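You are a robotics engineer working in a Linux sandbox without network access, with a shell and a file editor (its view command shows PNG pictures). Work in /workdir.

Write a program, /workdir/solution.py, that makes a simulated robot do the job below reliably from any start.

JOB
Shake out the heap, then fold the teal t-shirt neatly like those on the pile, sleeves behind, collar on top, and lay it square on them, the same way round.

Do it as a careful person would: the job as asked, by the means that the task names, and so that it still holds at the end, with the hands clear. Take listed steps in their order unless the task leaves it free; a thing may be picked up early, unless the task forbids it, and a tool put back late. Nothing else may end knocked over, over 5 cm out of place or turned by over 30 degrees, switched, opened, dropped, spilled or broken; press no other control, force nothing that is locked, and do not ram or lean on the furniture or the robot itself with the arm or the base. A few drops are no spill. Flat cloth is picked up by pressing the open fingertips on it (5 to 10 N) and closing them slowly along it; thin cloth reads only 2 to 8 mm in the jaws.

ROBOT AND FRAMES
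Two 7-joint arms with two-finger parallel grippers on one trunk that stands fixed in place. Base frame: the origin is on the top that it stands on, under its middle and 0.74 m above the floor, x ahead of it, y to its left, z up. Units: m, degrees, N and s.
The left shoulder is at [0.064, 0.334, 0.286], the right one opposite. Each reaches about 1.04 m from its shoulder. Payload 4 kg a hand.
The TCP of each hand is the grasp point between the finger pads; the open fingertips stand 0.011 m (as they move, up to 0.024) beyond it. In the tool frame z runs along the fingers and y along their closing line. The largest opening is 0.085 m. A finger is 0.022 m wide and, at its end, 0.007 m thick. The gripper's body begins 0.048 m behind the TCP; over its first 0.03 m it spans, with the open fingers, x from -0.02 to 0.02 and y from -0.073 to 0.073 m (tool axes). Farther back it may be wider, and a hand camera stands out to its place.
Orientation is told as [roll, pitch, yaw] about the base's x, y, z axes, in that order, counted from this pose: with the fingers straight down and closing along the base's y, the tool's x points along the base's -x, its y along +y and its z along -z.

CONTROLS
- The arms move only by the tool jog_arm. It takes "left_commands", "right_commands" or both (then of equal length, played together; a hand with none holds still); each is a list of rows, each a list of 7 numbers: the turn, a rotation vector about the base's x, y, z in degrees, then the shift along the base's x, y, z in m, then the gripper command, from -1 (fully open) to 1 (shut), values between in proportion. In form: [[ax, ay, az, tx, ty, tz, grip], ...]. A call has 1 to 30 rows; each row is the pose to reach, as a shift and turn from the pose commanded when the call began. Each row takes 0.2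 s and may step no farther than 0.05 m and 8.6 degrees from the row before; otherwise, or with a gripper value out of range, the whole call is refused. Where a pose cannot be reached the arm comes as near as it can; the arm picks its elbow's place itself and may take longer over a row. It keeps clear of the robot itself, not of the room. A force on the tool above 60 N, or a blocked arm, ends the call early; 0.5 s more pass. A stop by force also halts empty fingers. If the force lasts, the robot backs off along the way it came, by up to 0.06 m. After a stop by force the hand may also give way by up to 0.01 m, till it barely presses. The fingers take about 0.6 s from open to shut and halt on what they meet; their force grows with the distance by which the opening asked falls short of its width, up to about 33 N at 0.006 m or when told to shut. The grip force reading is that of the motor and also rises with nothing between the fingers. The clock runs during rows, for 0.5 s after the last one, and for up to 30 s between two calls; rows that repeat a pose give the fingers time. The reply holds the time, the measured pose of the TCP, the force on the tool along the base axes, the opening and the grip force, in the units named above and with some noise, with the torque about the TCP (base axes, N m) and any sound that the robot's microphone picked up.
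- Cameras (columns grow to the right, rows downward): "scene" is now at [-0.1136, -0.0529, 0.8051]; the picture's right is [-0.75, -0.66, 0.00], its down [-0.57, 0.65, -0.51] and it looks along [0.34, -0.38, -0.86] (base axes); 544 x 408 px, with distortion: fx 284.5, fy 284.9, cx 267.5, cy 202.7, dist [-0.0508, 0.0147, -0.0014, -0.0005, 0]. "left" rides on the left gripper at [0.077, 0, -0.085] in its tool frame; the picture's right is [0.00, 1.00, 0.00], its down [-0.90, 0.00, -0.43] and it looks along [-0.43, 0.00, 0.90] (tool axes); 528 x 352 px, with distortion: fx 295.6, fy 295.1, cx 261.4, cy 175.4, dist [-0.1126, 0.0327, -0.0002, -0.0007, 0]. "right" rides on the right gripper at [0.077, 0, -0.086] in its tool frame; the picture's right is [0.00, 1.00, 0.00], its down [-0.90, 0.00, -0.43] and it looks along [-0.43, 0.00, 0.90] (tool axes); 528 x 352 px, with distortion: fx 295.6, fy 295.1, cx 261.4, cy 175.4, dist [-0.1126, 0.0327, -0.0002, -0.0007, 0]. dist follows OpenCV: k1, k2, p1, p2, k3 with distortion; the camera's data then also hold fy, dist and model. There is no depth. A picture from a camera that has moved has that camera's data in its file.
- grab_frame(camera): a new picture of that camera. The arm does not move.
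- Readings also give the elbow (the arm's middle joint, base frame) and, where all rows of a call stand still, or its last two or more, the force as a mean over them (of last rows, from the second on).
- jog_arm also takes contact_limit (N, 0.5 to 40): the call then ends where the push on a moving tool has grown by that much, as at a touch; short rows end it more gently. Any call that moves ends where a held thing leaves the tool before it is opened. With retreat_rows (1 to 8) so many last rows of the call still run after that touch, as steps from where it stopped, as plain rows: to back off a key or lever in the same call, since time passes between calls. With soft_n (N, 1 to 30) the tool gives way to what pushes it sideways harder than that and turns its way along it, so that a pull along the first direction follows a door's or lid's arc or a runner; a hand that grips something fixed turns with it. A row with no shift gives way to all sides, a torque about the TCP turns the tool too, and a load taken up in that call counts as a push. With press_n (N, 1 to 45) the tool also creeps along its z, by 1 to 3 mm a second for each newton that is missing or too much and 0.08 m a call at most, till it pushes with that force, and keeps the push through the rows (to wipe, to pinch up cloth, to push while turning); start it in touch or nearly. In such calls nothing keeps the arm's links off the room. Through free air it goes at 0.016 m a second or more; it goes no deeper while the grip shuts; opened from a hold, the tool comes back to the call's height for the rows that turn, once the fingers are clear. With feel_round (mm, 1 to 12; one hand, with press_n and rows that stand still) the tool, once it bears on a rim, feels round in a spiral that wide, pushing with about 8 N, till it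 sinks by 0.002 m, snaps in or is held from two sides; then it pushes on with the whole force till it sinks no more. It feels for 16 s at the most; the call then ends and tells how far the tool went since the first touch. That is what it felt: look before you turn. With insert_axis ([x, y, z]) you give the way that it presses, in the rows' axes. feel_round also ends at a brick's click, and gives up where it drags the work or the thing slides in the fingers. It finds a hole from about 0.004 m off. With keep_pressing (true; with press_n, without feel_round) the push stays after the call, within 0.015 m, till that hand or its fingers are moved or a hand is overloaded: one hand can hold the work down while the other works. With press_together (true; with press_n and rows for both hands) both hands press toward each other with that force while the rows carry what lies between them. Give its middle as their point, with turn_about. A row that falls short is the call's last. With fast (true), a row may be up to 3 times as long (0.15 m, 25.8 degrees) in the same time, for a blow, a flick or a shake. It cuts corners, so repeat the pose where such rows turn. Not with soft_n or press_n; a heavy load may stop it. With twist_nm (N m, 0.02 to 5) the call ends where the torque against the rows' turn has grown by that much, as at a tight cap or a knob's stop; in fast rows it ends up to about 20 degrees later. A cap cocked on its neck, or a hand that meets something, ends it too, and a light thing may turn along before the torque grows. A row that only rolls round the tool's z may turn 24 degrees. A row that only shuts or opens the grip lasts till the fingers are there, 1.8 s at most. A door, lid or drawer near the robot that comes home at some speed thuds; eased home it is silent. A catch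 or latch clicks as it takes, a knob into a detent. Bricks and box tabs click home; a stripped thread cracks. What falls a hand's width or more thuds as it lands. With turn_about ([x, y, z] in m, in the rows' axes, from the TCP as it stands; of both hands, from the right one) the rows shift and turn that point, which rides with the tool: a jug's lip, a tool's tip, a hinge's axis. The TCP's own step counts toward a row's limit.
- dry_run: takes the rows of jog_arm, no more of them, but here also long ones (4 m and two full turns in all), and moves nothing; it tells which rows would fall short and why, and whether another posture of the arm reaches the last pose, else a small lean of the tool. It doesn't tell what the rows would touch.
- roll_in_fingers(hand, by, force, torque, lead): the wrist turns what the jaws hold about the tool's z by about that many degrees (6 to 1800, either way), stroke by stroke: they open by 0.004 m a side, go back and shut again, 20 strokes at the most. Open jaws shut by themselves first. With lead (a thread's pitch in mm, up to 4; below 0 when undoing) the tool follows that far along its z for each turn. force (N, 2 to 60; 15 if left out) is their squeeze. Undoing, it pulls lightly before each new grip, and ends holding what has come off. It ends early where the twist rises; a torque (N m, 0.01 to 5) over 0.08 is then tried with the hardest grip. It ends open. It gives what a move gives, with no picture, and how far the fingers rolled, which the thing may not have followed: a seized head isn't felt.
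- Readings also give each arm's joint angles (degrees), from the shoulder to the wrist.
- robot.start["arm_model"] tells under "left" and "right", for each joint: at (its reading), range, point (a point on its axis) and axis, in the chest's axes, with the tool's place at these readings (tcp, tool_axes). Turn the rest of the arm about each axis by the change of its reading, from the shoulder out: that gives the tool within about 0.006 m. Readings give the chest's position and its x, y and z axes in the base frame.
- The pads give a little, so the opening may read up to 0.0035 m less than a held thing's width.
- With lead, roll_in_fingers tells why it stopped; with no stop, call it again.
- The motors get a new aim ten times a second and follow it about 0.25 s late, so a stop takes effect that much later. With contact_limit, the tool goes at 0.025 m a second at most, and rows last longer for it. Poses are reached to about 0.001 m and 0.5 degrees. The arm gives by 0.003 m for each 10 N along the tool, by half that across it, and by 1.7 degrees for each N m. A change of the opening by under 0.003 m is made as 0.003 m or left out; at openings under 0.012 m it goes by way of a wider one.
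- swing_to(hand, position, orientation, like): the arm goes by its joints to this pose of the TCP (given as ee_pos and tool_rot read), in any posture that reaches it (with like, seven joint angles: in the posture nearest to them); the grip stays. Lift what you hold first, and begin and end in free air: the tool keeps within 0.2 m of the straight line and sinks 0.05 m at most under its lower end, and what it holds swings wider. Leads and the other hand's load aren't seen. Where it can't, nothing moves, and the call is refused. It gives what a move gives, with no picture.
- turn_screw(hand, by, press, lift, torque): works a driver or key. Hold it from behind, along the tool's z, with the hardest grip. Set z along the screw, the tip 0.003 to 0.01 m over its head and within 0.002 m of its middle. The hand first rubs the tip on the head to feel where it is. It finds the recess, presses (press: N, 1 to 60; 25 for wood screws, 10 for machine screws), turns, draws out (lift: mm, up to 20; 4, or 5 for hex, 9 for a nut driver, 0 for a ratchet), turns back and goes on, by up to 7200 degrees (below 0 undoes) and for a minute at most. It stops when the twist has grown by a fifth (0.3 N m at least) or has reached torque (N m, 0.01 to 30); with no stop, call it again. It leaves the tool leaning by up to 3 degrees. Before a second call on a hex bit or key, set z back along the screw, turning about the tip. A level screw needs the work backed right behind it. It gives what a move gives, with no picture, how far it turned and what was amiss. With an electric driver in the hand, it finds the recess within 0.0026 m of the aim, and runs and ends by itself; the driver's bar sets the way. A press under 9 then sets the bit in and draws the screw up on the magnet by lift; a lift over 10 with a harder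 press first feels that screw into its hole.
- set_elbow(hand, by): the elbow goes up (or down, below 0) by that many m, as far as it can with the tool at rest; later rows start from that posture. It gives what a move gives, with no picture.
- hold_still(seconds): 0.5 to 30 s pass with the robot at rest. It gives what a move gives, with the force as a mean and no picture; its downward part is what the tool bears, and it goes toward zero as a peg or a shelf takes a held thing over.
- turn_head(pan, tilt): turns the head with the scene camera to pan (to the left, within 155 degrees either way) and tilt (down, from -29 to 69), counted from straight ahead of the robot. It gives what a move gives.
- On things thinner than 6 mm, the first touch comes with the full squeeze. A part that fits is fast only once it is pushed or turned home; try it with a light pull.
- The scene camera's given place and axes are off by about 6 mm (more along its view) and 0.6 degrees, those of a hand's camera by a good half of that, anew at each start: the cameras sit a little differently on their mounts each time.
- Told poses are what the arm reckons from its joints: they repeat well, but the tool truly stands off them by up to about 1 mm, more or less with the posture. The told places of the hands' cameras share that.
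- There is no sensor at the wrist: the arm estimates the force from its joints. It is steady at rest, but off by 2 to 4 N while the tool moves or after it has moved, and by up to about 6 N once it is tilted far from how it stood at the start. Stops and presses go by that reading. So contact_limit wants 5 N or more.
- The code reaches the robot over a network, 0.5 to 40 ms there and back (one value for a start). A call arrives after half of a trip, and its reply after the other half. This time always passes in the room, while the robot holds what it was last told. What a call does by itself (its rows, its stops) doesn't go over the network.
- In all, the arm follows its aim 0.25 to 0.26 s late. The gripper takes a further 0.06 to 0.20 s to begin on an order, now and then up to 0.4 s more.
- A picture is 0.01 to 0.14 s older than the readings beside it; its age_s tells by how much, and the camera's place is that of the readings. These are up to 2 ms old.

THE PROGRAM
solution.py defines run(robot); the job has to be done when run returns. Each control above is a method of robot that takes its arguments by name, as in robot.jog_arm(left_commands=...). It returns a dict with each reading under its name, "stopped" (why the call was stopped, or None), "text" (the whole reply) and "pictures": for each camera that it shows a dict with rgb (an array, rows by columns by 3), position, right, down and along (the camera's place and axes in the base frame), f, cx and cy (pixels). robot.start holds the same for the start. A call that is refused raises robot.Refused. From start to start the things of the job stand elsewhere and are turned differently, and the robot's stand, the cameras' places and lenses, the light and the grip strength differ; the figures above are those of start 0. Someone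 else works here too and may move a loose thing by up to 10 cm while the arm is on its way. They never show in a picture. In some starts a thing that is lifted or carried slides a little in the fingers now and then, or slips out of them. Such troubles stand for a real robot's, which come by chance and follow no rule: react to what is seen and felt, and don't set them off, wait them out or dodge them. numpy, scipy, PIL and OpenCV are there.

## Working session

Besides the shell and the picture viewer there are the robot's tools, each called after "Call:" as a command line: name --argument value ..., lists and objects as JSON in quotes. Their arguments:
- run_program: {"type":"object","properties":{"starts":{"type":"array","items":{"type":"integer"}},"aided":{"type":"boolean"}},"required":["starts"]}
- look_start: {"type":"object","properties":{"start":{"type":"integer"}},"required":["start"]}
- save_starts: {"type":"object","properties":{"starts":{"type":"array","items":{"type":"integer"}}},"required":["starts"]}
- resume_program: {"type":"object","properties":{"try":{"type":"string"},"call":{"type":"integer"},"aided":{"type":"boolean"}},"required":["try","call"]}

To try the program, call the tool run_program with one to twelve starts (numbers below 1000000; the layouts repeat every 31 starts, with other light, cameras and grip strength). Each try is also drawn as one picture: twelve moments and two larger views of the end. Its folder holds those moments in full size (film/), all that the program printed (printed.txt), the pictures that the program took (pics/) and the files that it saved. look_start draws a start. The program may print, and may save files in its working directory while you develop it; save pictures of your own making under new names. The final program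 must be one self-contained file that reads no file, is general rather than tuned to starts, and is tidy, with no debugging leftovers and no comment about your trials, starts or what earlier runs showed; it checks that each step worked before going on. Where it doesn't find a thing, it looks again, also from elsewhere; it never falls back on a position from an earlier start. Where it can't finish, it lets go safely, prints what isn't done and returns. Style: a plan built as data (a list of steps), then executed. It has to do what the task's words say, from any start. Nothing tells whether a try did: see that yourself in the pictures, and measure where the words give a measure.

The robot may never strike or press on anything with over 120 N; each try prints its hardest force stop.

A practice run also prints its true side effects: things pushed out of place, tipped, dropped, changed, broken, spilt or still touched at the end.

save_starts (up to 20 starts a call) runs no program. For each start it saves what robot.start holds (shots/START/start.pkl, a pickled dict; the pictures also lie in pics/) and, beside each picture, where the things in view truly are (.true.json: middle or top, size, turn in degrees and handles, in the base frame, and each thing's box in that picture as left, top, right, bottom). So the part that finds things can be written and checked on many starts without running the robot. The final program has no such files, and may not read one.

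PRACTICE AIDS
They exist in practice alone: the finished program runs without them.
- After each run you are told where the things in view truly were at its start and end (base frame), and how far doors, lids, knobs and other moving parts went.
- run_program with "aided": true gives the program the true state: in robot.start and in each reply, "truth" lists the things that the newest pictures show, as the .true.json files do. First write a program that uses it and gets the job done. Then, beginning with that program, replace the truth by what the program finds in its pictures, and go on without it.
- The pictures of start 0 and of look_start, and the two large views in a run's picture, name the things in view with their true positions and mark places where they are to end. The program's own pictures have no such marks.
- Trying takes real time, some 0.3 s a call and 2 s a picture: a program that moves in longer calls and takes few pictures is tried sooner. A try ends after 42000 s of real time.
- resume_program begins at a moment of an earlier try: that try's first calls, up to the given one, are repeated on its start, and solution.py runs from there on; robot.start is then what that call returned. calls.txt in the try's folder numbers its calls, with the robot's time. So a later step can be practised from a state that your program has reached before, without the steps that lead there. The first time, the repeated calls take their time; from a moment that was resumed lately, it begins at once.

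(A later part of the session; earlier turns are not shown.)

```bash
cd /workdir; cat src/e_routes.py
```

```text
# ---------------------------------------------------------------- routes
# A flat shirt's frame has its origin at the neck, with s running to the hem.
# That of a folded one has it in the middle, with s running to the collar.

SHIRT_LENGTH = 0.43
HEM_HOLD, SLEEVE_HOLD, COLLAR_HOLD = 0.305, 0.43, 0.128     # between the hands, with the cloth taut
SHAKEN_DROP = 0.39, 0.31                    # how far it hangs from the sleeves, at most and at least
EASIEST = np.array([0.42, 0.0])             # the middle of what both hands reach
PINCH_GAP = 0.045
TIP_HEIGHT, LAID_HEIGHT = 0.03, 0.037       # of the TCP, as it is about to pinch and to let go
SLEEVE_AT = 0.11                            # s at which a sleeve is taken
SHOULDERS_OUT = 0.057, 0.067                # t at which a shoulder is taken, least and most
LONGER = 0.014                              # the folded shirt, collar and all, than the pile looks
FOLD_TAKES = 0.025                          # of the length of its upper half
CARRY_OUT = 0.06                            # t at which the folded shirt is taken
CARRY_LEAN, CARRY_SPLAY = 15, 20            # the wrists lean back and apart as they lay it down


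def ground(pile, xy, margin=0.0):
    return pile.top if np.min(pile.outside(xy)) < margin else 0.0


def fingertips(xy, yaw, gap):
    return Frame(xy, yaw).at(0.0, np.array([-1, 1]) * (gap / 2 + 0.004))


def beside(pile, xy, inward, gap):
    """A pinch, moved along its closing line till both fingertips come down beside the pile."""
    for shift in sorted(np.arange(-0.021, 0.045, 0.003), key=abs):
        if (pile.outside(fingertips(xy + shift * inward, bearing(inward) + 90, gap)) > 0.015).all():
            return xy + shift * inward
    return xy


def pinch_keys(pile, xy, yaw, gap=PINCH_GAP, slack=0.0, thickness=0.0, slide=(0.0, 0.0)):
    low = ground(pile, fingertips(xy, yaw, gap), 0.012) + thickness + TIP_HEIGHT
    return [Key(point, yaw, gap, freedom='pinch', slack=slack, slide=np.array(slide))
            for point in (lifted(xy + slide, max(HOVER, low + 0.12)), lifted(xy, low))]


def release_keys(last, gap, away=(0.0, 0.0)):
    """Open the fingers, sweep the cloth's edge flat with them and rise."""
    opened = replace(last, gap=gap)
    return [opened] + [replace(opened, point=last.point + lifted(away, z))
                       for z in (0.0, HOVER - TIP_HEIGHT)]


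def hold_keys(holds, step=0.045):
    """Keys for both hands from rows of middle x, y, z, the way faced and the hands' distance."""
    keys = {hand: [] for hand in HANDS}
    for *middle, facing, distance in holds:
        for hand, side in zip(HANDS, (0.5, -0.5)):
            point = middle + lifted(side * distance * heading(facing + 90), 0.0)
            keys[hand].append(Key(point, facing + 90, step=step))
    return keys


def blend(start, goal):
    """Holds that lead from one to another in short strides, turning the short way."""
    change = np.array(goal, float) - start
    change[3] = wrap(change[3])
    count = int(max(norm(change[:3]) / 0.16, abs(change[3]) / 40)) + 1
    return [start + change * (i + 1) / count for i in range(count)]


def within_reach(hold, least=0.335, most=0.9):
    """A hold, moved till it is neither close to a shoulder nor far from one."""
    hold = np.array(hold)
    for hand, (key,) in hold_keys([hold]).items():
        out = key.point[:2] - SHOULDER[hand][:2]
        hold[:2] += max(least - norm(out), 0) * unit(out)
    for shoulder in SHOULDER.values():
        out = hold[:2] - shoulder[:2]
        hold[:2] -= max(norm(out) - most, 0) * unit(out)
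    return hold


def joined(*parts):
    return {hand: [key for part in parts for key in part[hand]] for hand in parts[0]}


def arch_keys(first, goal, rise, lean, sweep=0.03):
    """Carry an edge over in an arch from a key, and let it go with the wrist leaning ahead."""
    start, keys = first.point + lifted(first.slide, 0.0), []
    way = goal + TIP_HEIGHT * UP - start
    ahead = unit(way[:2])
    for share, up in ((0.08, 0.45), (0.3, 0.88), (0.55, 1.0), (0.82, 0.62), (1, 0)):
        point = start + way * [share, share, np.sqrt(share)] + up * rise * UP
        keys.append(Key(point, first.yaw, lean=share * lean * ahead, step=0.03))
    return keys + release_keys(keys[-1], 0.022, sweep * ahead)


@dataclass
class Lay:
    """Laying a hanging shirt down along a frame, from where its low end first touches."""
    frame: Frame
    forward: bool       # whether the hands move the way that they face
    drop: float         # how far the shirt hangs down
    run: float          # how far the hands travel
    width: float        # between the hands
    narrowed: float     # the most of that at the end
    low: float          # the height at which they let go
    cost: float = 0.0

    def facing(self):
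        return self.frame.angle + (0 if self.forward else 180)

    def lift_keys(self, grips, pile, slack):
        """Pinch two points (the left hand's first) and raise the shirt by them till it hangs."""
        line = grips[0] - grips[1]
        raised = np.array([*np.mean(grips, 0), 0.15, bearing(line) - 90, norm(line)])
        hang = [*self.frame.at(0.13), self.drop + 0.045, self.facing(), norm(line)]
        pinches = {hand: pinch_keys(pile, xy, bearing(line), slack=slack) for hand, xy in zip(HANDS, grips)}
        rising = {hand: [replace(key, slack=0.7 * slack)] for hand, (key,) in hold_keys([raised]).items()}
        return joined(pinches, rising, hold_keys(blend(raised, hang)))

    def lay_keys(self, pile, near=0.0):
        facing = near + wrap(self.facing() - near)
        holds = [[*self.frame.at(0.0), self.drop + 0.04, facing, self.width]]
        for share in (0, 0.25, 0.5, 0.77, 1):
            height = (self.drop + 0.01) * (1 - share) + self.low * share ** 3
            width = self.width - max(self.width - self.narrowed, 0) * share ** 3
            holds.append([*self.frame.at(min(share * max(self.run, self.drop - 0.02), self.run)),
                          height, facing, width])
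        keys = hold_keys(holds, 0.04)
        ahead = heading(self.frame.angle)
        for track in keys.values():
            for key in track:
                key.point[2] = max(key.point[2], ground(pile, key.point[:2], 0.025) + LAID_HEIGHT)
            track[-2].lean, track[-1].lean = 15 * ahead, 30 * ahead
            track += release_keys(track[-1], 0.03, 0.025 * ahead)
        return keys

    def route(self, grips, pile, slack):
        """The whole way from the pinch to letting go, and how many of its keys are the lift."""
        lift = self.lift_keys(grips, pile, slack)
        keys = joined(lift, self.lay_keys(pile, lift['left'][-1].yaw - 90))
        return solve(keys, pile), len(lift['left'])

    def held_at(self, width):
        """The lay at the hands' true distance: by sleeves that are still tucked in, the shirt hangs longer."""
        drop = np.interp(width, (0.32, 0.39), SHAKEN_DROP) if self.width == SLEEVE_HOLD else self.drop
        return replace(self, width=width, drop=drop)

    def from_collar(self, shift):
        """The lay that puts the shirt so much farther on, held by its collar instead of its hem."""
        frame = Frame(self.frame.at(self.run + shift), self.frame.angle + 180)
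        return Lay(frame, not self.forward, self.drop - 0.01, self.run - 0.03, COLLAR_HOLD, np.inf,
                   self.low, self.cost + 150 * shift)


def raised_by(pile, flat):
    """How high the hem half of a flat shirt lies."""
    return ground(pile, flat.at(0.28))


def side_tracks(flat, side, edges, pile):
    """Fold a side onto the back by one or two points of its edge: rows of s, t and the crease's t."""
    tracks, gap, inward = [], 0.042, heading(flat.angle - 90 * side)
    step = raised_by(pile, flat)
    pull = (0.005 + step / 3) * (len(edges) - 1)
    for (s, out, crease), apart in zip(edges, (-pull, pull)):
        start = beside(pile, flat.at(s, side * (out - 0.005)), inward, gap)
        flap = max(side * flat.of(start)[1] - crease - gap / 2, 0)
        way = max(2 * flap + gap / 2, out - crease)
        goal = start + way * inward + apart * heading(flat.angle)
        level = np.interp(pile.outside(goal), (0.01, 0.08), (step, 0))
        keys = pinch_keys(pile, start, flat.angle, gap, slide=gap / 2 * inward)
        tracks.append(keys + arch_keys(keys[-1], lifted(goal, level + 0.015), min(0.05, 0.7 * way), 35))
    return tracks


def half_tracks(flat, shoulders, pile):
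    """Fold the collar half onto the hem half by the shoulders, given as (s, t).

    If the hem half lies on the pile, it is first drawn back till the fold meets the pile's edge.
    """
    tracks, step = [], raised_by(pile, flat)
    for s, t in shoulders:
        grip = s + 0.014
        keys = pinch_keys(pile, flat.at(grip, t), flat.angle + 90)
        goal, rise = flat.at(2 * (pile.length + LONGER + FOLD_TAKES) - grip, t), 0.09
        if step:
            free = pile.length - grip - 0.003
            yaw = keys[0].yaw + wrap(pile.angle - flat.angle)
            back, up = (free + 0.042) * heading(55)
            keys += [Key(lifted(flat.at(grip + 0.02, t), step + 0.12), yaw, step=0.03),
                     Key(lifted(pile.at(-pile.length / 2 - back, t), step + TIP_HEIGHT + up), yaw, step=0.02)]
            goal, rise = pile.at(free + 0.004 - pile.length / 2, t), 0.03
        tracks.append(keys + arch_keys(keys[-1], lifted(goal, step + 0.022), rise, 0, sweep=0.035))
    return tracks


def like(pile, frame):
    """The box of a shirt that is folded like those on the pile."""
    return Box(frame.origin, frame.angle, pile.length + LONGER, pile.width)


def folded_place(pile, flat):
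    return like(pile, Frame(flat.at(FOLDED_AT), flat.angle))


def carry_tracks(folded, goal, pile, deeper=0.0):
    """Lift the folded shirt by its fold and draw it over a box, collar end first."""
    out, inset, length = min(CARRY_OUT, folded.width / 2 - 0.018), 0.02 + deeper, folded.length
    grip, top, apart = inset - length / 2, length + pile.top + 0.055, 2 * out + 0.006
    first, last = length / 2 + 0.008, inset + 0.009 - length / 2
    holds = [np.array([*folded.at(grip + share * length), z, folded.angle, apart])
             for share, z in ((0.05, ground(pile, folded.origin) + 0.45 * length), (0.3, top))]
    across = blend(holds[-1], [*goal.at(first), top - 0.012, goal.angle, apart])
    holds += [within_reach(hold) for hold in across[:-1]] + across[-1:]
    for s, z in ((first - 0.018, length - 0.01), (0.002, 0.64 * length), (last + 0.03, 0.08), (last, 0.042)):
        holds.append([*goal.at(s), goal.top + z, holds[-1][3], apart])
    tracks, back = [], -heading(goal.angle)
    for track, side in zip(hold_keys(holds, 0.03).values(), (1, -1)):
        keys = pinch_keys(pile, folded.at(grip, side * out), folded.angle + 90, 0.055, thickness=0.012)
        for key, splay in zip(track[-5:], (1, 1, 1, 0.5, 0)):
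            key.lean = CARRY_LEAN * back + splay * CARRY_SPLAY * side * heading(goal.angle + 90)
            key.stiff = 0.022
        tracks.append(keys + track + release_keys(track[-1], 0.03, 0.035 * back))
    return tracks


def push_track(pile, goal):
    """Slide the pile along its length to a goal, with the open fingertips behind its lowest shirt."""
    way = np.sign(pile.of(goal.origin)[0])
    start, end = (box.at(-way * (box.length / 2 + room)) for box, room in ((pile, 0.035), (goal, 0.004)))
    behind = -way * heading(pile.angle)
    points = ([lifted(start + 0.02 * behind, HOVER)] + list(lifted(np.linspace(start, end, 4), 0.021))
              + [lifted(end + 0.02 * behind, 0.021), lifted(end + 0.05 * behind, HOVER)])
    return [Key(point, pile.angle, FULL_GAP, 25 * behind, 'pinch', step=0.025) for point in points]


# ---------------------------------------------------------------- where to do it

def mirrored(points):
    return np.array([(s, side * t) for s, t in points for side in (1, -1)])


NECK_AT = 0.035                             # from where the hands start to lay the shirt
FLAT_EDGE = np.array([(0, 0.055), (0.04, 0.13), (0.11, 0.215), (0.17, 0.2), (0.22, 0.16),
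                      (0.29, 0.16), (0.36, 0.16), (0.42, 0.16)]) + [NECK_AT, 0]
FLAT_GRIPS = mirrored([(0.03, 0.07), (0.11, 0.215), (0.4, 0.15), (0.48, 0.07)]) + [NECK_AT, 0]
FOLDED_AT = 0.38                            # s of the middle of the folded shirt
FOLDED_EDGE = mirrored([(-0.115, 0.095), (0, 0.095), (0.115, 0.095), (0.115, 0)]) + [NECK_AT + FOLDED_AT, 0]
SHAKEN_RUN, SHAKEN_END = 0.29, 0.34         # the hands' way, and their distance at its end
DRAPED_RUN, DRAPED_END = 0.41, 0.28         # the same, laying it flat over the pile
HEM_BEYOND = 0.04, 0.025                    # how far past the pile's end they go then
SHAKEN_EDGE = np.array([(0.0, 0.15), (0.04, 0.16), (0.12, 0.16), (0.2, 0.16), (SHAKEN_RUN, 0.17)])
SHAKEN_HEM = mirrored([(0.042, 0.152)])


class Places:
    """Frames all over the table, in rows that follow the pile, with what speaks against each."""

    def __init__(self, table, pile, edge, grips, forward, turn):
        ticks = np.arange(-45, 46) * 0.02
        origins = pile.at(ticks[:, None], ticks[None, :]).reshape(-1, 2)
        origins = origins[(table.outside(origins) < 0.02) & (origins[:, 0] > 0) & (norm(origins) < 0.8)]
        angles = wrap(pile.angle + np.arange(0, 360, 10))
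        self.origins = np.repeat(origins, len(angles), 0)
        self.angles = np.tile(angles, len(origins))
        middle = Frame(self.origins, self.angles).at(edge[:, 0].mean())
        askew = np.abs(wrap(self.angles + (0 if forward else 180) - 0.5 * bearing(middle)))
        keep = (askew < turn) & (table.outside(middle) < -0.1) & (middle[:, 0] > 0.1)
        self.origins, self.angles = self.origins[keep], self.angles[keep]
        self.cloth, held = self.points(mirrored(np.vstack([edge, edge[1::2] / [1, 3]]))), self.points(grips)
        reach = np.stack([norm(held - SHOULDER[hand][:2]) for hand in HANDS])
        s, t = Frame(self.origins[:, None], self.angles[:, None]).of(POSTS[:, :2])
        beside = np.max([np.abs(t) - np.interp(s, *edge.T), edge[0, 0] - s, s - edge[-1, 0]], 0)
        self.cost = ((askew[keep] / 70) ** 2 + (norm(middle[keep] - EASIEST) / 0.3) ** 2
                     + ramp(table.outside(self.cloth), -0.04, 0.04).sum(-1)
                     + 2 * ramp(beside - POSTS[:, 2], 0.05, -0.01).sum(-1)
                     + (ramp(reach, 0.3, 0.13) + ramp(reach, 0.55, 0.75)).min(0).sum(-1)
                     + 0.3 * ramp(reach, 0.6, 0.95).max(0).sum(-1)
                     + ramp(norm(held[..., None, :] - POSTS[:, :2]) - POSTS[:, 2], 0.13, 0.05).sum((-1, -2)))

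    def points(self, local):
        return Frame(self.origins[:, None], self.angles[:, None]).at(*local.T)

    def best(self, count, apart):
        """Some of the cheapest frames that aren't much alike, with their costs."""
        cost, found = self.cost.copy(), []
        while len(found) < count and np.isfinite(cost).any():
            i = cost.argmin()
            found.append((Frame(self.origins[i], self.angles[i]), cost[i]))
            cost[(norm(self.origins - self.origins[i]) < apart)
                 & (np.abs(wrap(self.angles - self.angles[i])) < 15)] = np.inf
        return found


def cheapest(candidates, cost_of):
    """The candidate with the least sum of its given and its worked out cost."""
    best, least = None, np.inf
    for candidate, cost in candidates:
        if cost + 2.5 < least:
            cost += cost_of(candidate, least - cost)
            if cost < least:
                best, least = candidate, cost
    return best, least


def plan_pile_place(pile):
    """Where both hands reach the pile: as it stands, or else drawn nearer along its length."""
    def effort(place, _):
        landing = [track[-8:] for track in carry_tracks(like(pile, place), place, place)]
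        pushes = [] if place is pile else [push_track(pile, place), push_track(place, pile)]
        return 2 * solve_either(landing, place).cost + sum(solve_either([push]).cost for push in pushes)
    nearer = [(replace(pile, origin=pile.at(-way)), 2 + 25 * way) for way in np.arange(0.1, 0.36, 0.05)]
    return cheapest([(pile, 0.0)] + nearer, effort)[0]


def frames_over_pile(table, pile):
    """Frames that put the hem half square on the pile and its corners just beyond, with their costs."""
    frames = []
    for beyond, aside, turn in itertools.product(HEM_BEYOND, (0.0, 0.008, -0.008), (0, -3, 3, -6, 6)):
        middle = Frame(pile.at(0.0, aside), pile.angle + turn)
        frame = Frame(middle.at(pile.length / 2 + beyond - DRAPED_RUN), middle.angle)
        tips = frame.at(*mirrored([(NECK_AT + SLEEVE_AT, 0.2), (DRAPED_RUN - 0.01, 0.14)]).T)
        frames.append((frame, 8 + 2 * HEM_BEYOND.index(beyond) + (aside / 0.008) ** 2 + (turn / 4) ** 2
                       + (np.maximum(table.outside(tips) / 0.015 + 0.7, 0) ** 2).sum()))
    return sorted(frames, key=lambda pair: pair[1])[:10]


def plan_flat_lay(table, pile, place, forward):
    """Where to fold: clear of the pile if there is room, else with the hem half square on it."""
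    def lay_at(frame):
        if raised_by(pile, frame):
            return Lay(frame, forward, SHIRT_LENGTH, DRAPED_RUN, HEM_HOLD, DRAPED_END, LAID_HEIGHT)
        return Lay(frame, forward, SHIRT_LENGTH, SHIRT_LENGTH, HEM_HOLD, np.inf, LAID_HEIGHT)

    def effort(frame, enough):
        lay, flat = lay_at(frame), Frame(frame.at(NECK_AT), frame.angle)
        cost = solve(lay.lay_keys(pile), pile).cost
        edges = [(SLEEVE_AT, 0.21, 0.08), (lay.run - 0.025, 0.155, 0.09)]
        later = [(half_tracks(flat, mirrored([(0.005, SHOULDERS_OUT[0])]), pile), pile)]
        later += [(side_tracks(flat, side, edges, pile), pile) for side in (1, -1)]
        if not raised_by(pile, flat):
            later.append((carry_tracks(folded_place(pile, flat), place, place), place))
        for tracks, obstacle in later:
            if cost < enough:
                cost += 0.5 * min(solve_either(tracks, obstacle).cost, 10 * TOO_HARD)
        return cost

    places = Places(table, pile, FLAT_EDGE, FLAT_GRIPS, forward, 85)
    places.cost += (ramp(pile.outside(places.cloth).min(-1), 0.05, 0.02)
                    + ramp(place.outside(places.points(FOLDED_EDGE)).min(-1), 0.07, 0.04)
                    + ramp(table.outside(places.points(FOLDED_EDGE)).max(-1), -0.03, 0.01)
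                    + ramp(np.abs(wrap(places.angles - pile.angle)), 110, 135))
    frame, cost = cheapest(places.best(8, 0.03), effort)
    if forward and cost > 2 * TOO_HARD:
        frame, cost = min((frame, cost), cheapest(frames_over_pile(table, pile), effort), key=lambda pair: pair[1])
    return frame and replace(lay_at(frame), cost=cost)


def plan_flat_lays(table, pile, place):
    """The best flat lay going forward and going back, unless one is far worse than the other."""
    lays = [lay for forward in (True, False) if (lay := plan_flat_lay(table, pile, place, forward))]
    return {lay.forward: lay for lay in lays if all(lay.cost < other.cost + 4 * TOO_HARD for other in lays)}


def spreads(hem, face_up, flat_lays, pile, deeper=0.0):
    """The best way to take a hem by its corners and lay the shirt face down: cost, lay, route, count.

    The corners are the left and the right one as seen from outside the shirt.
    """
    across = unit(hem[0] - hem[1])
    options, homes = [], np.array([SHOULDER[hand][:2] for hand in HANDS])
    for order in sorted(([0, 1], [1, 0]), key=lambda order: (norm(hem[order] - homes) ** 2).sum()):
        lay = flat_lays.get(face_up == (order[0] == 0))
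        if lay and all(lay.cost < option[0] for option in options):
            grips = hem + (0.005 + deeper) * heading(bearing(across) - 90) + np.outer([-0.022, 0.022], across)
            route, count = lay.route(grips[order], pile, 20)
            options.append((route.cost + lay.cost, lay, route, count))
    return min(options, key=lambda option: option[0], default=(np.inf, None, None, 0))


def plan_shaken_lay(table, pile, flat_lays, front_near=True):
    """Where to lay the shaken shirt so that its hem can be taken, whichever side is up.

    If room is short, it only has to do for the given way round that the shirt hangs.
    """
    candidates = []
    for forward in (True, False):
        places = Places(table, pile, SHAKEN_EDGE, SHAKEN_HEM, forward, 110)
        hem = places.points(mirrored([(0.04, 0.16), (0.04, 0.08), (0.04, 0.0)])[:-1])
        ends = places.points(mirrored([(SHAKEN_RUN, SHAKEN_END / 2)])[::1 if forward else -1])
        reach = norm(ends - np.array([SHOULDER[hand][:2] for hand in HANDS]))
        places.cost += (ramp(pile.outside(hem), 0.09, 0.045).sum(-1)
                        + ramp(table.outside(hem), -0.06, 0.0).sum(-1)
                        + 0.4 * (pile.outside(places.cloth) < 0.04).sum(-1)
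                        + 2 * (ramp(reach, 0.3, 0.13) + ramp(reach, 0.6, 0.8)).sum(-1))
        candidates += [(Lay(frame, forward, SHAKEN_DROP[1], SHAKEN_RUN, SLEEVE_HOLD, SHAKEN_END, 0.06), cost)
                       for frame, cost in places.best(14, 0.1)]
    best = min(flat_lays.values(), key=lambda lay: lay.cost)
    least, cramped = best.cost, raised_by(pile, best.frame)

    def effort(lay, enough):
        cost = solve(lay.lay_keys(pile), pile).cost
        faces = [lay.forward == front_near] if cramped else [False, True]
        for face_up in faces:
            if cost < enough:
                cost += (spreads(lay.frame.at(*SHAKEN_HEM.T), face_up, flat_lays, pile)[0] - least) / len(faces)
        return cost

    lay, cost = cheapest(sorted(candidates, key=lambda pair: pair[1]), effort)
    return lay and replace(lay, cost=cost)
```

```bash
cd /workdir; cat src/c_robot.py; cat src/z_dev.py
```

```text
# ---------------------------------------------------------------- moving the robot

FULL_GAP = 0.085
HOVER = 0.17                # the least height at which an arm swings
PRESS, TOUCH, FIRM_GRIP, EMPTY_GAP = 7.0, 8.0, 12.0, 0.0008
SHUT_TIPS = 0.021           # how far the shut fingers, pressed, reach beyond the TCP


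def grip_command(gap):
    return float(np.clip(1 - 2 * gap / FULL_GAP, -1, 1))


def other_hand(hand):
    return HANDS[1 - HANDS.index(hand)]


def stride(a, b, step, turn):
    """How many rows it takes from one pose to the next."""
    return max(norm(b[:3] - a[:3]) / step, norm(b[3:6] - a[3:6]) / turn)


def shaded(eye, points, balls, radii):
    """Which points some balls hide from an eye."""
    rays, offsets = unit(points - eye[..., None, :]), balls - eye[..., None, :]
    along = rays @ np.swapaxes(offsets, -1, -2)
    miss = (offsets ** 2).sum(-1)[..., None, :] - along ** 2
    return ((along > 0.15) & (miss < radii ** 2)).any(-1)


def view_poses(hand, points, heights=(0.38, 0.44, 0.5, 0.56)):
    """Poses from which a hand's camera looks down on some points, and their costs."""
    middle = (points.min(0) + points.max(0)) / 2
    home = unit(SHOULDER[hand][:2] - middle)
    yaw, height, shift = (v.ravel() for v in np.meshgrid(
        np.arange(0, 360, 20), heights, (-0.07, 0, 0.07, 0.15, 0.25)))
    eye = lifted(middle + shift[:, None] * home, height)
    lean = np.degrees(np.arctan2(shift, height))[:, None] * home - 18 * heading(yaw)
    poses = np.c_[eye, yaw, lean]
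    axes = tool_axes(poses)
    poses[:, :3] -= axes @ HAND_CAMERA + tcp_shift(axes)
    local = (lifted(points, 0.0) - eye[:, None]) @ axes @ HAND_CAMERA_AXES
    x, y = np.moveaxis(local[..., :2] / np.maximum(local[..., 2:], 1e-3), -1, 0)
    arm = Arm(hand, poses)
    hidden = ((np.abs(x) > 0.86) | (np.abs(y) > 0.56) | behind_fingers(x, y)
              | shaded(eye, lifted(points, 0.0), arm.balls, ARM_RADII))
    return poses, arm.strain() + 25 * hidden.mean(-1) + 7 * height + (shift / 0.09) ** 2


class Rig:
    """The robot, moved by poses and routes."""

    def __init__(self, robot):
        self.robot, self.state = robot, dict(robot.start)
        self.gap = {hand: self.state[hand + '_width'] for hand in HANDS}
        self.camera_error = {}      # by how much each is off to its right and down, in effect

    def call(self, name, **arguments):
        try:
            reply = getattr(self.robot, name)(**arguments)
        except self.robot.Refused as refusal:
            raise Trouble(f'the robot refused a move ({refusal})') from refusal
        self.state.update(reply)
        return reply

    def axes(self, hand):
        turn = Rotation.from_euler('xyz', self.state[hand + '_tool_rot'], degrees=True)
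        return turn.as_matrix() * [-1, 1, -1]

    def pose(self, hand):
        axes = self.axes(hand)
        lean = np.degrees(np.arccos(np.clip(-axes[2, 2], -1, 1))) * unit(-axes[:2, 2])
        pose = np.r_[self.state[hand + '_ee_pos'] - tcp_shift(axes), 0, lean]
        x, y, _ = axes[:, 0] @ tool_axes(pose)
        pose[3] = -np.degrees(np.arctan2(y, x))
        return pose

    def holds(self, hand):
        return self.gap[hand] == 0 and self.state[hand + '_width'] > EMPTY_GAP

    def play(self, rows, **options):
        """Play rows of pose and gap for one or both hands; tells why it stopped, if it did."""
        lead = 2                        # so many rows lead to the first one
        while count := len(next(iter(rows.values()))):
            size, commands = ceil(count / ceil(count / (31 - lead))), {}
            for hand, track in rows.items():
                turn = Rotation.from_matrix(tool_axes(track[:size]) @ self.axes(hand).T)
                moves = np.c_[turn.as_rotvec(degrees=True), tcp_of(track[:size]) - self.state[hand + '_ee_pos'],
                              [grip_command(gap) for gap in track[:size, 6]]]
                lead_in = np.linspace(np.r_[np.zeros(6), moves[0, 6]], moves[0], lead + 1)[1:-1]
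                commands[hand + '_commands'] = lead_in.tolist() + moves.tolist()
                self.gap[hand] = track[size - 1, 6]
            if stopped := self.call('jog_arm', **commands, **options)['stopped']:
                return stopped
            misses = np.max([norm(track[:size, :3] - self.pose(hand)[:3]) for hand, track in rows.items()], 0)
            if misses[-1] > 0.02:       # a row that falls short ends its call
                size, lead = misses.argmin() + 1, 4
            rows = {hand: track[size:] for hand, track in rows.items()}
        return None

    def arrive(self, rows, **options):
        stopped = self.play(rows, **options)
        if stopped:
            raise Trouble(f'a move was stopped ({stopped})')
        for hand, track in rows.items():
            if norm(track[-1, :3] - self.pose(hand)[:3]) > 0.02:
                BALKED[hand].append(Arm(hand, track[-1, :6]).balls)
                raise Trouble(f'the {hand} hand fell short')

    def rows(self, route, first=0, last=None):
        """Rows from where the hands are through some keys of a route."""
        rows = {hand: [] for hand in route.keys}
        now = {hand: self.pose(hand) for hand in route.keys}
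        for hand, pose in now.items():
            yaw = route.poses[hand][first, 3]
            pose[3] = yaw + wrap(pose[3] - yaw)
        for i in range(len(next(iter(route.keys.values()))))[first:last]:
            count = 1 + int(max(stride(now[hand], route.poses[hand][i], keys[i].step,
                                       155 * keys[i].step) for hand, keys in route.keys.items()))
            for hand, keys in route.keys.items():
                way = np.linspace(now[hand], route.poses[hand][i], count + 1)[1:]
                rows[hand] += [np.r_[pose, keys[i].gap] for pose in way]
                now[hand] = way[-1]
        return {hand: np.array(track) for hand, track in rows.items()}

    def follow(self, route, first=0, last=None, **options):
        self.arrive(self.rows(route, first, last), **options)

    def rests(self, hand):
        """Poses at which an idle hand may wait, the present one first."""
        centre = SHOULDER[hand][:2]
        return np.array([self.pose(hand)] + [[*(centre + 0.38 * heading(way)), 0.27, way, 0, 0]
                                             for way in np.sign(centre[1]) * np.array([0, 30, 60, 90])])

    def rest_beside(self, hand, balls, extra=0.0):
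        """The nearest rest that keeps a hand clear of the other arm's balls, and its cost."""
        rests = self.rests(hand)
        room = gap_between(Arm(hand, rests[:, None]).balls, ARM_RADII, balls, ARM_RADII).min(-1)
        cost = ramp(room, 0.14, 0.06) + ramp(rests[:, 2], 0.12, 0.09) + extra + 0.1 * np.arange(len(rests))
        return rests[cost.argmin()], cost.min()

    def elbow_drift(self, hand):
        return norm(Arm(hand, self.pose(hand)).elbow - self.state[hand + '_elbow'])

    def raise_elbows(self):
        """Undo the sideways drift that the elbows pick up as the wrists turn."""
        for hand in HANDS:
            if self.elbow_drift(hand) > 0.14:
                self.call('set_elbow', hand=hand, by=0.2)

    def swing(self, hand, pose):
        """Take an empty hand to a pose by its joints, elbow up; tells whether the way was free."""
        if np.allclose(pose[:3], self.pose(hand)[:3], atol=0.003) and self.elbow_drift(hand) < 0.1:
            if np.allclose(tool_axes(pose), self.axes(hand), atol=0.02):
                return True
        turn = Rotation.from_matrix(tool_axes(pose) * [-1, 1, -1])
        try:
            self.call('swing_to', hand=hand, position=tcp_of(pose).tolist(),
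                      orientation=turn.as_euler('xyz', degrees=True).tolist(),
                      like=np.array(Arm(hand, pose).joints()).tolist())
        except Trouble:
            return False
        return norm(pose[:3] - self.pose(hand)[:3]) < 0.02

    def travel(self, goals):
        """Take the empty hands to their goals in turn, by way of their rests if they would meet."""
        def crowded(hand):
            idle = other_hand(hand)
            return Arm(hand, goals[hand]).crowding(Arm(idle, self.pose(idle)).balls)
        for aside in ((), HANDS[:1], HANDS[1:], HANDS):
            for hand in aside:
                self.swing(hand, self.rests(hand)[2])
            first, second = sorted(HANDS, key=crowded)
            if self.swing(first, goals[first]):
                if self.swing(second, goals[second]):
                    return True
            elif self.swing(second, goals[second]) and self.swing(first, goals[first]):
                return True
        return False

    def approach(self, route):
        """Go to a route's first keys; a hand with no part in it waits out of the way."""
        if route.cost > 4 * TOO_HARD:
            raise Trouble('the cloth lies where the hands cannot get at it')
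        goals = {hand: poses[0] for hand, poses in route.poses.items()}
        for hand in set(HANDS) - set(goals):
            busy = other_hand(hand)
            goals[hand] = self.rest_beside(hand, Arm(busy, route.poses[busy]).balls)[0]
        if not self.travel(goals):
            raise Trouble("the arms are in each other's way")

    def work_fingers(self, hands, gaps, rise=0.0, **options):
        rows = [[0, 0, 0, 0, 0, rise, grip_command(gap)] for gap in gaps]
        self.call('jog_arm', **{hand + '_commands': rows for hand in hands}, **options)
        self.gap.update({hand: gaps[-1] for hand in hands})

    def pinch(self, route, firm=True):
        """Come down from a route's first keys, press the fingertips on the cloth and close."""
        try:
            self.follow(route, 1, 2)
        except Trouble as trouble:
            raise Missed(str(trouble)) from trouble
        commands = {}
        for hand, keys in route.keys.items():
            shut = [[0, 0, 0, *keys[1].slide.tolist(), 0, 1]] * (2 if keys[1].slide.any() else 1)
            commands[hand + '_commands'] = [[0] * 6 + [grip_command(keys[1].gap)]] * 3 + shut
            self.gap[hand] = 0.0
        self.call('jog_arm', **commands, press_n=PRESS)
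        weak = [hand for hand in route.keys if firm and self.state[hand + '_gripper_force'] < FIRM_GRIP]
        if weak:
            self.work_fingers(weak, [0.0, 0.011, 0.0], rise=0.004)
        for hand in route.keys:
            if not self.holds(hand):
                raise Missed(f'the {hand} hand caught no cloth')

    def feel_height(self, xy):
        """The height of what lies at a place, by a light touch of the shut fingers."""
        heights = (HOVER + 0.02, HOVER - 0.04, SHUT_TIPS + 0.005, HOVER + 0.02)
        route = min((solve_either([[Key(lifted(xy, z), yaw, freedom='pinch') for z in heights]])
                     for yaw in (0, 45, 90, 135)), key=lambda option: option.cost)
        hand, = route.keys
        self.approach(route)
        self.work_fingers([hand], [0.0])
        self.follow(route, 1, 2)
        height = np.inf
        for _ in range(4):              # a stop counts once it comes twice at the same height
            before, touched = height, self.play(self.rows(route, 2, 3), contact_limit=TOUCH)
            height = self.pose(hand)[2] - SHUT_TIPS
            if not touched or before - height < 0.006:
                break
        self.follow(route, 3)
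        return min(before, height + 0.002) if touched else 0.0

    def picture(self, camera):
        """A picture at rest; a hand's fingers are first opened to its sides."""
        if camera in HANDS:
            self.work_fingers([camera], [FULL_GAP])
        data = self.call('grab_frame', camera=camera)['pictures'][camera]
        balls = np.vstack([Arm(hand, self.pose(hand)).balls for hand in HANDS] + [BODY_BALLS[:, :3]])
        return Picture(data, balls, np.r_[ARM_RADII, ARM_RADII, BODY_BALLS[:, 3]], camera in HANDS,
                       self.camera_error.get(camera, (0.0, 0.0)))

    def calibrate(self, hand, xy):
        """Find a hand camera's error from two looks at a place, with the hand turned round."""
        poses, cost = view_poses(hand, ring(xy, 0.12), heights=(0.5,))
        eyes = tcp_of(poses) + tool_axes(poses) @ HAND_CAMERA
        pairs = (cost[:, None] + cost + 8 * heading(poses[:, None, 3] - poses[:, 3])[..., 0]
                 + 1e4 * norm(eyes[:, None] - eyes))
        idle, views = other_hand(hand), []
        for i in np.unravel_index(pairs.argmin(), pairs.shape):
            if not self.travel({hand: poses[i], idle: self.rests(idle)[3]}):
                return
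            views.append(TopView(self.picture(hand), Frame(xy, 0.0), half=0.24, cell=0.001))
        shift, likeness = views[1].shift_from(views[0])
        if likeness > 0.4:
            turned = (views[1].picture.axes - views[0].picture.axes)[:, :2]
            self.camera_error[hand] = np.linalg.lstsq(turned, lifted(shift, 0.0), rcond=None)[0]

    def stand_over(self, points, shun=None):
        """Bring the hand camera with the best view of some points above them; tells whose."""
        options = []
        for hand in HANDS:
            poses, cost = view_poses(hand, points)
            now = self.pose(hand)
            cost = cost + norm(poses[:, :3] - now[:3]) + 6 * (hand == shun)
            cost += np.abs(Arm(hand, poses).twist - Arm(hand, now).twist) / 300
            idle, unlike = other_hand(hand), np.abs(wrap(poses[:, 3] - poses[cost.argmin(), 3])) > 50
            for i in (cost.argmin(), np.where(unlike, cost, np.inf).argmin()):
                eye = tcp_of(poses[i]) + tool_axes(poses[i]) @ HAND_CAMERA
                hidden = shaded(eye, lifted(points, 0.0), Arm(idle, self.rests(idle)).balls, ARM_RADII + 0.03)
                rest, more = self.rest_beside(idle, Arm(hand, poses[i, None]).balls, 30 * hidden.mean(-1))
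                options.append((cost[i] + more, hand, {hand: poses[i], idle: rest}))
        for _, hand, goals in sorted(options, key=lambda option: option[0]):
            if self.travel(goals):
                return hand
        raise Trouble("neither hand gets over the cloth to look at it")


# ================================================================ DEV
import time, traceback
_LOG=open('log.txt','w',buffering=1); _T0=time.time(); _JOB=[None]; _N=[0]; _STEP=['']; _CALLS=[0]; _RESUME=[None]
def _r(x):
    if isinstance(x,np.ndarray): return np.round(x,3).tolist()
    if isinstance(x,(float,np.floating)): return round(float(x),3)
    return x
def log(*a):
    t=_JOB[0].rig.state['time_s'] if _JOB[0] else 0
    print('%6.1f %5.0f'%(t,time.time()-_T0),*[_r(x) for x in a],file=_LOG)
def _hands(rig):
    return ' '.join('%s w%.4f g%.0f z%.3f F%s'%(h[0],rig.state[h+'_width'],rig.state[h+'_gripper_force'],rig.state[h+'_ee_pos'][2],rig.state[h+'_contact_force']) for h in HANDS)
_call=Rig.call
def _call2(self,name,**a):
    try: out=_call(self,name,**a)
    except Trouble as e: log('   REFUSED',name,a.get('hand'),_r(np.array(a.get('position',0))),str(e)[:260]); raise
    _CALLS[0]+=1
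    if out.get('stopped'): log('   STOP',name,out['stopped'][:120])
    for l in out.get('text','').split('\n'):
        if name!='set_elbow' and 'out of reach' in l or 'sound' in l or 'heard' in l or 'short' in l: log('   NOTE',l[:200])
    if name=='set_elbow' or name=='swing_to' and self.elbow_drift(a['hand'])>0.03: log('  ',name,a['hand'],self.elbow_drift(a['hand']),self.state[a['hand']+'_joint angles'])
    if name=='jog_arm':
        for h in HANDS:
            e=norm(Arm(h,self.pose(h)).elbow-self.state[h+'_elbow'])
            if e>0.13 and h+'_commands' in a: log('   elbow off',h,e,'twist',round(float(Arm(h,self.pose(h)).twist)),self.state[h+'_joint angles'])
    if name=='grab_frame' and self.state.get(a['camera']+'_ee_pos',[0,0,1])[2]>0.22:
        for t in out.get('truth') or []:
            if t['name']=='teal t-shirt': log('   truth own',t['own_corners'],'neck',t['neck'],'top',t['top_z'],'open',t['lies_open'],*(['corners',t['corners']] if _STEP[0] in ('size','top','check','return') else []))
    return out
Rig.call=_call2
def _after(cls,name,f):
    g=getattr(cls,name)
    def w(self,*a,**k):
        out=g(self,*a,**k); f(self,out,*a,**k); return out
    setattr(cls,name,w)
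_after(Rig,'work_fingers',lambda s,o,h,g,**k:len(g)>1 and log('   regrip',_hands(s)))
_after(Rig,'pinch',lambda s,o,*a,**k:log('   pinched',_hands(s)))
_after(Job,'stretch',lambda s,o,*a:log('   taut',o[4],_hands(s.rig)))
_after(Job,'measure_pile',lambda s,o,*a:log('   pile',s.pile.origin,s.pile.angle,s.pile.length,s.pile.width,s.pile.top))
_fb=fit_box
def fit_box(*a):
    f=_fb(*a); log('   box',f.origin,f.angle,f.length,f.width,'sticks',f.outside(a[0]).max()); return f
_after(Job,'front_is_up',lambda s,o,*a:log('   front up',o))
_after(Rig,'feel_height',lambda s,o,*a:log('   felt',o))
_app=Rig.approach
def _app2(self,route):
    log('   route %.1f'%route.cost,*['%s at %s yaw %.0f lean %.0f/%.0f'%(h[0],_r(p[1,:2]),p[1,3],norm(p[1,4:]),norm(p[:,4:]).max()) for h,p in route.poses.items()])
    if _JOB[0] is not None and getattr(_JOB[0],'_view',None) is not None:
        v,name=_JOB[0]._view; im=cv2.imread(name)
        if im is not None:
            for h,p in route.poses.items():
                def px(xy): return tuple(int(round((v.ticks[-1]-c)/v.cell)) for c in v.frame.of(xy)[::-1])
                d=0.022*heading(p[1,3]+90); cv2.line(im,px(p[1,:2]-d),px(p[1,:2]+d),(0,0,255) if h=='left' else (255,0,255),1)
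                cv2.circle(im,px(p[1,:2]),2,(0,0,255),-1)
            cv2.imwrite(name,im)
    return _app(self,route)
Rig.approach=_app2
def _saved(job,out,*a,**k):
    v=out[0]; _N[0]+=1; name='v%02d_%s.png'%(_N[0],_STEP[0].replace(' ',''))
    im=v.rgb[...,::-1].astype(np.uint8).copy(); im[~v.clear]//=2
    if job.pile is not None: im[(np.abs(job.pile.outside(v.xy))<0.001)&(np.indices(im.shape[:2]).sum(0)%6<2)]=(0,255,255)
    cv2.imwrite(name,im[::-1,::-1]); job._view=(v,name); log('   look',name,out[1],'eye',v.picture.position)
_after(Job,'look',_saved)
def _widths(job,*a,**k):
    s,t=job.flat.of(job.outline)
    log('   outline s',s.min(),s.max(),' '.join('%.2f:%.0f/%.0f'%(st,-1000*job.out(-1,st),1000*job.out(1,st)) for st in (0.03,0.06,0.12,0.18,0.24,0.3,0.36,0.4)))
_after(Job,'fold_side',_widths); _after(Job,'measure_flat',_widths); _after(Job,'align_strip',_widths); _after(Job,'calibrate',lambda j,o:log('   cameras',{h:_r(e) for h,e in j.rig.camera_error.items()})); _after(TopView,'shift_from',lambda v,o,*a:log('   shifted',*o)); _after(Job,'trim',_widths)
_after(Job,'shift_under',lambda s,o,*a:log('   shift',a[0],o))
import pickle,dataclasses
def _pack(x):
    if dataclasses.is_dataclass(x): return ('DC',type(x).__name__,{k:_pack(v) for k,v in vars(x).items()})
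    if isinstance(x,TopView): return ('TV',dict(x.picture.data,position=x.picture.position),x.picture.clear>0,_pack(x.frame),x.height,-x.ticks[0],x.cell)
    if isinstance(x,dict): return {k:_pack(v) for k,v in x.items()}
    if isinstance(x,list): return [_pack(v) for v in x]
    return x
def _unpack(x):
    if isinstance(x,tuple) and x and isinstance(x[0],str) and x[0]=='DC':
        c=globals()[x[1]]; names={f.name for f in dataclasses.fields(c)}; return c(**{k:_unpack(v) for k,v in x[2].items() if k in names})
    if isinstance(x,tuple) and x and isinstance(x[0],str) and x[0]=='TV':
        p=Picture(x[1],BODY_BALLS[:1,:3],[0],False); p.clear=x[2].astype(np.float32); return TopView(p,_unpack(x[3]),x[4],x[5],x[6])
    if isinstance(x,dict): return {k:_unpack(v) for k,v in x.items()}
    if isinstance(x,list): return [_unpack(v) for v in x]
    return x
def _dump(job,name):
    pickle.dump(_pack({k:v for k,v in dict(vars(job),_cam=job.rig.camera_error).items() if k not in ('rig','_view')}),open(name,'wb'))
def resume(run,call,step,**over):
    def load(job):
        vars(job).update(_unpack(pickle.load(open('/workdir/runs/%s/state_%03d.pkl'%(run,call),'rb')))); vars(job).update(over); job.rig.camera_error=getattr(job,'_cam',{}); _CALLS[0]=call
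    _RESUME[0]=(load,step)
def _trace(rig,tag):
    out=rig.robot.grab_frame(camera='scene'); _CALLS[0]+=1; _N[0]+=1
    cv2.imwrite('s%02d_%s.png'%(_N[0],tag),np.array(out['pictures']['scene']['rgb'])[...,::-1])
    t=[t for t in out.get('truth') or [] if t['name']=='teal t-shirt']
    log('   trace',tag,*[(h[0],_r(rig.pose(h)[:3]),_r(rig.pose(h)[3:].round())) for h in HANDS],*[(k,t[0][k]) for k in ('centre','neck','corners') if t])
class _Over(Exception): pass
_CAP=[1e9]; _END=[None,False]
for _s in PLAN:
    def _mk(st):
        def act(job,*a):
            _JOB[0]=job
            if _RESUME[0]:
                if _RESUME[0][1]!=st.name: return None
                _RESUME[0][0](job); _RESUME[0]=None
            if job.rig.state['time_s']>_CAP[0] and st.name not in ('check','return','clear'): raise _Over()
            if _END[0]==st.name and _END[1]: raise _Over()
            if st.name=='check': _END[1]=True
            _STEP[0]=st.name; log('STEP',st.name,'after call',_CALLS[0]); _dump(job,'state_%03d.pkl'%_CALLS[0])
            try: return getattr(job,name)(*a)
            except Trouble as e: log('TROUBLE',e,'->',e.then,_hands(job.rig)); raise
            except _Over: raise
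            except Exception: log(traceback.format_exc()); raise
        name=st.action.__name__; return act
    _s.action=_mk(_s); _s.needed=(lambda need,name:lambda job:_RESUME[0][1]==name if _RESUME[0] else need(job))(_s.needed,_s.name)
_IDS=@IDS@
def which(robot):
    t=[t for t in robot.start.get('truth') or [] if 'folded' in t['name']]
    if not t: return -1
    return min(_IDS,key=lambda s:np.abs(np.array(_IDS[s])-t[0]['centre'][:2]).sum())
_run=run
def run(robot):
    if 'variant' in globals(): variant(which(robot))
    try: _run(robot)
    except _Over: log('TIME CAP')
    log('END')
def _aim(job,*a,**k):
    log('   lays',{k:(_r(v.frame.origin),_r(v.frame.angle),v.forward,_r(v.run),_r(v.cost)) for k,v in dict(job.flat_lays,shaken=job.shaken_lay).items() if v},'place',job.place.origin)
_after(Job,'find',_aim)
def _close(job,*a,**k):
    rig,pile=job.rig,job.pile
    if not hasattr(rig.robot,'dry_run'): return
    opts=[(float(Arm(h,p).strain(pile))+abs(w)/60+abs(l-30)/10,h,p) for h in HANDS for w in (0,30,-30,60,-60) for l in (30,15,0)
          for p in [np.r_[pile.at(0.09)+(0.05+l/300)*heading(pile.angle+w),0.15+(30-l)/500,pile.angle+w,l*heading(pile.angle+w)]]]
    c,h,p=min(opts,key=lambda o:o[0])
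    if rig.travel({h:p,other_hand(h):rig.rests(other_hand(h))[2]}):
        cv2.imwrite('close%02d.png'%_N[0],rig.picture(h).rgb[...,::-1].astype(np.uint8))
        q=p.copy(); q[2]+=0.1; rig.swing(h,q)
_cs=Job.check_stack; _FORCE=[0,'unstack']
def _cs2(job):
    try: _cs(job)
    finally:
        with suppress(Trouble):
            v,p=job.view,job.pile; top,mis=v.locate(job.pile_view,p)
            log('   RESULT',tuple(round(float(x),3) for x in (p.outside(v.outline(job.folded_in(v,p.origin))).max(),*p.of(top.origin),wrap(top.angle-p.angle),mis)))
        if _CLOSE[0]: _close(job)
    if _FORCE[0]: _FORCE[0]-=1; raise Trouble('forced',_FORCE[1])
Job.check_stack=_cs2; _CLOSE=[True]
```

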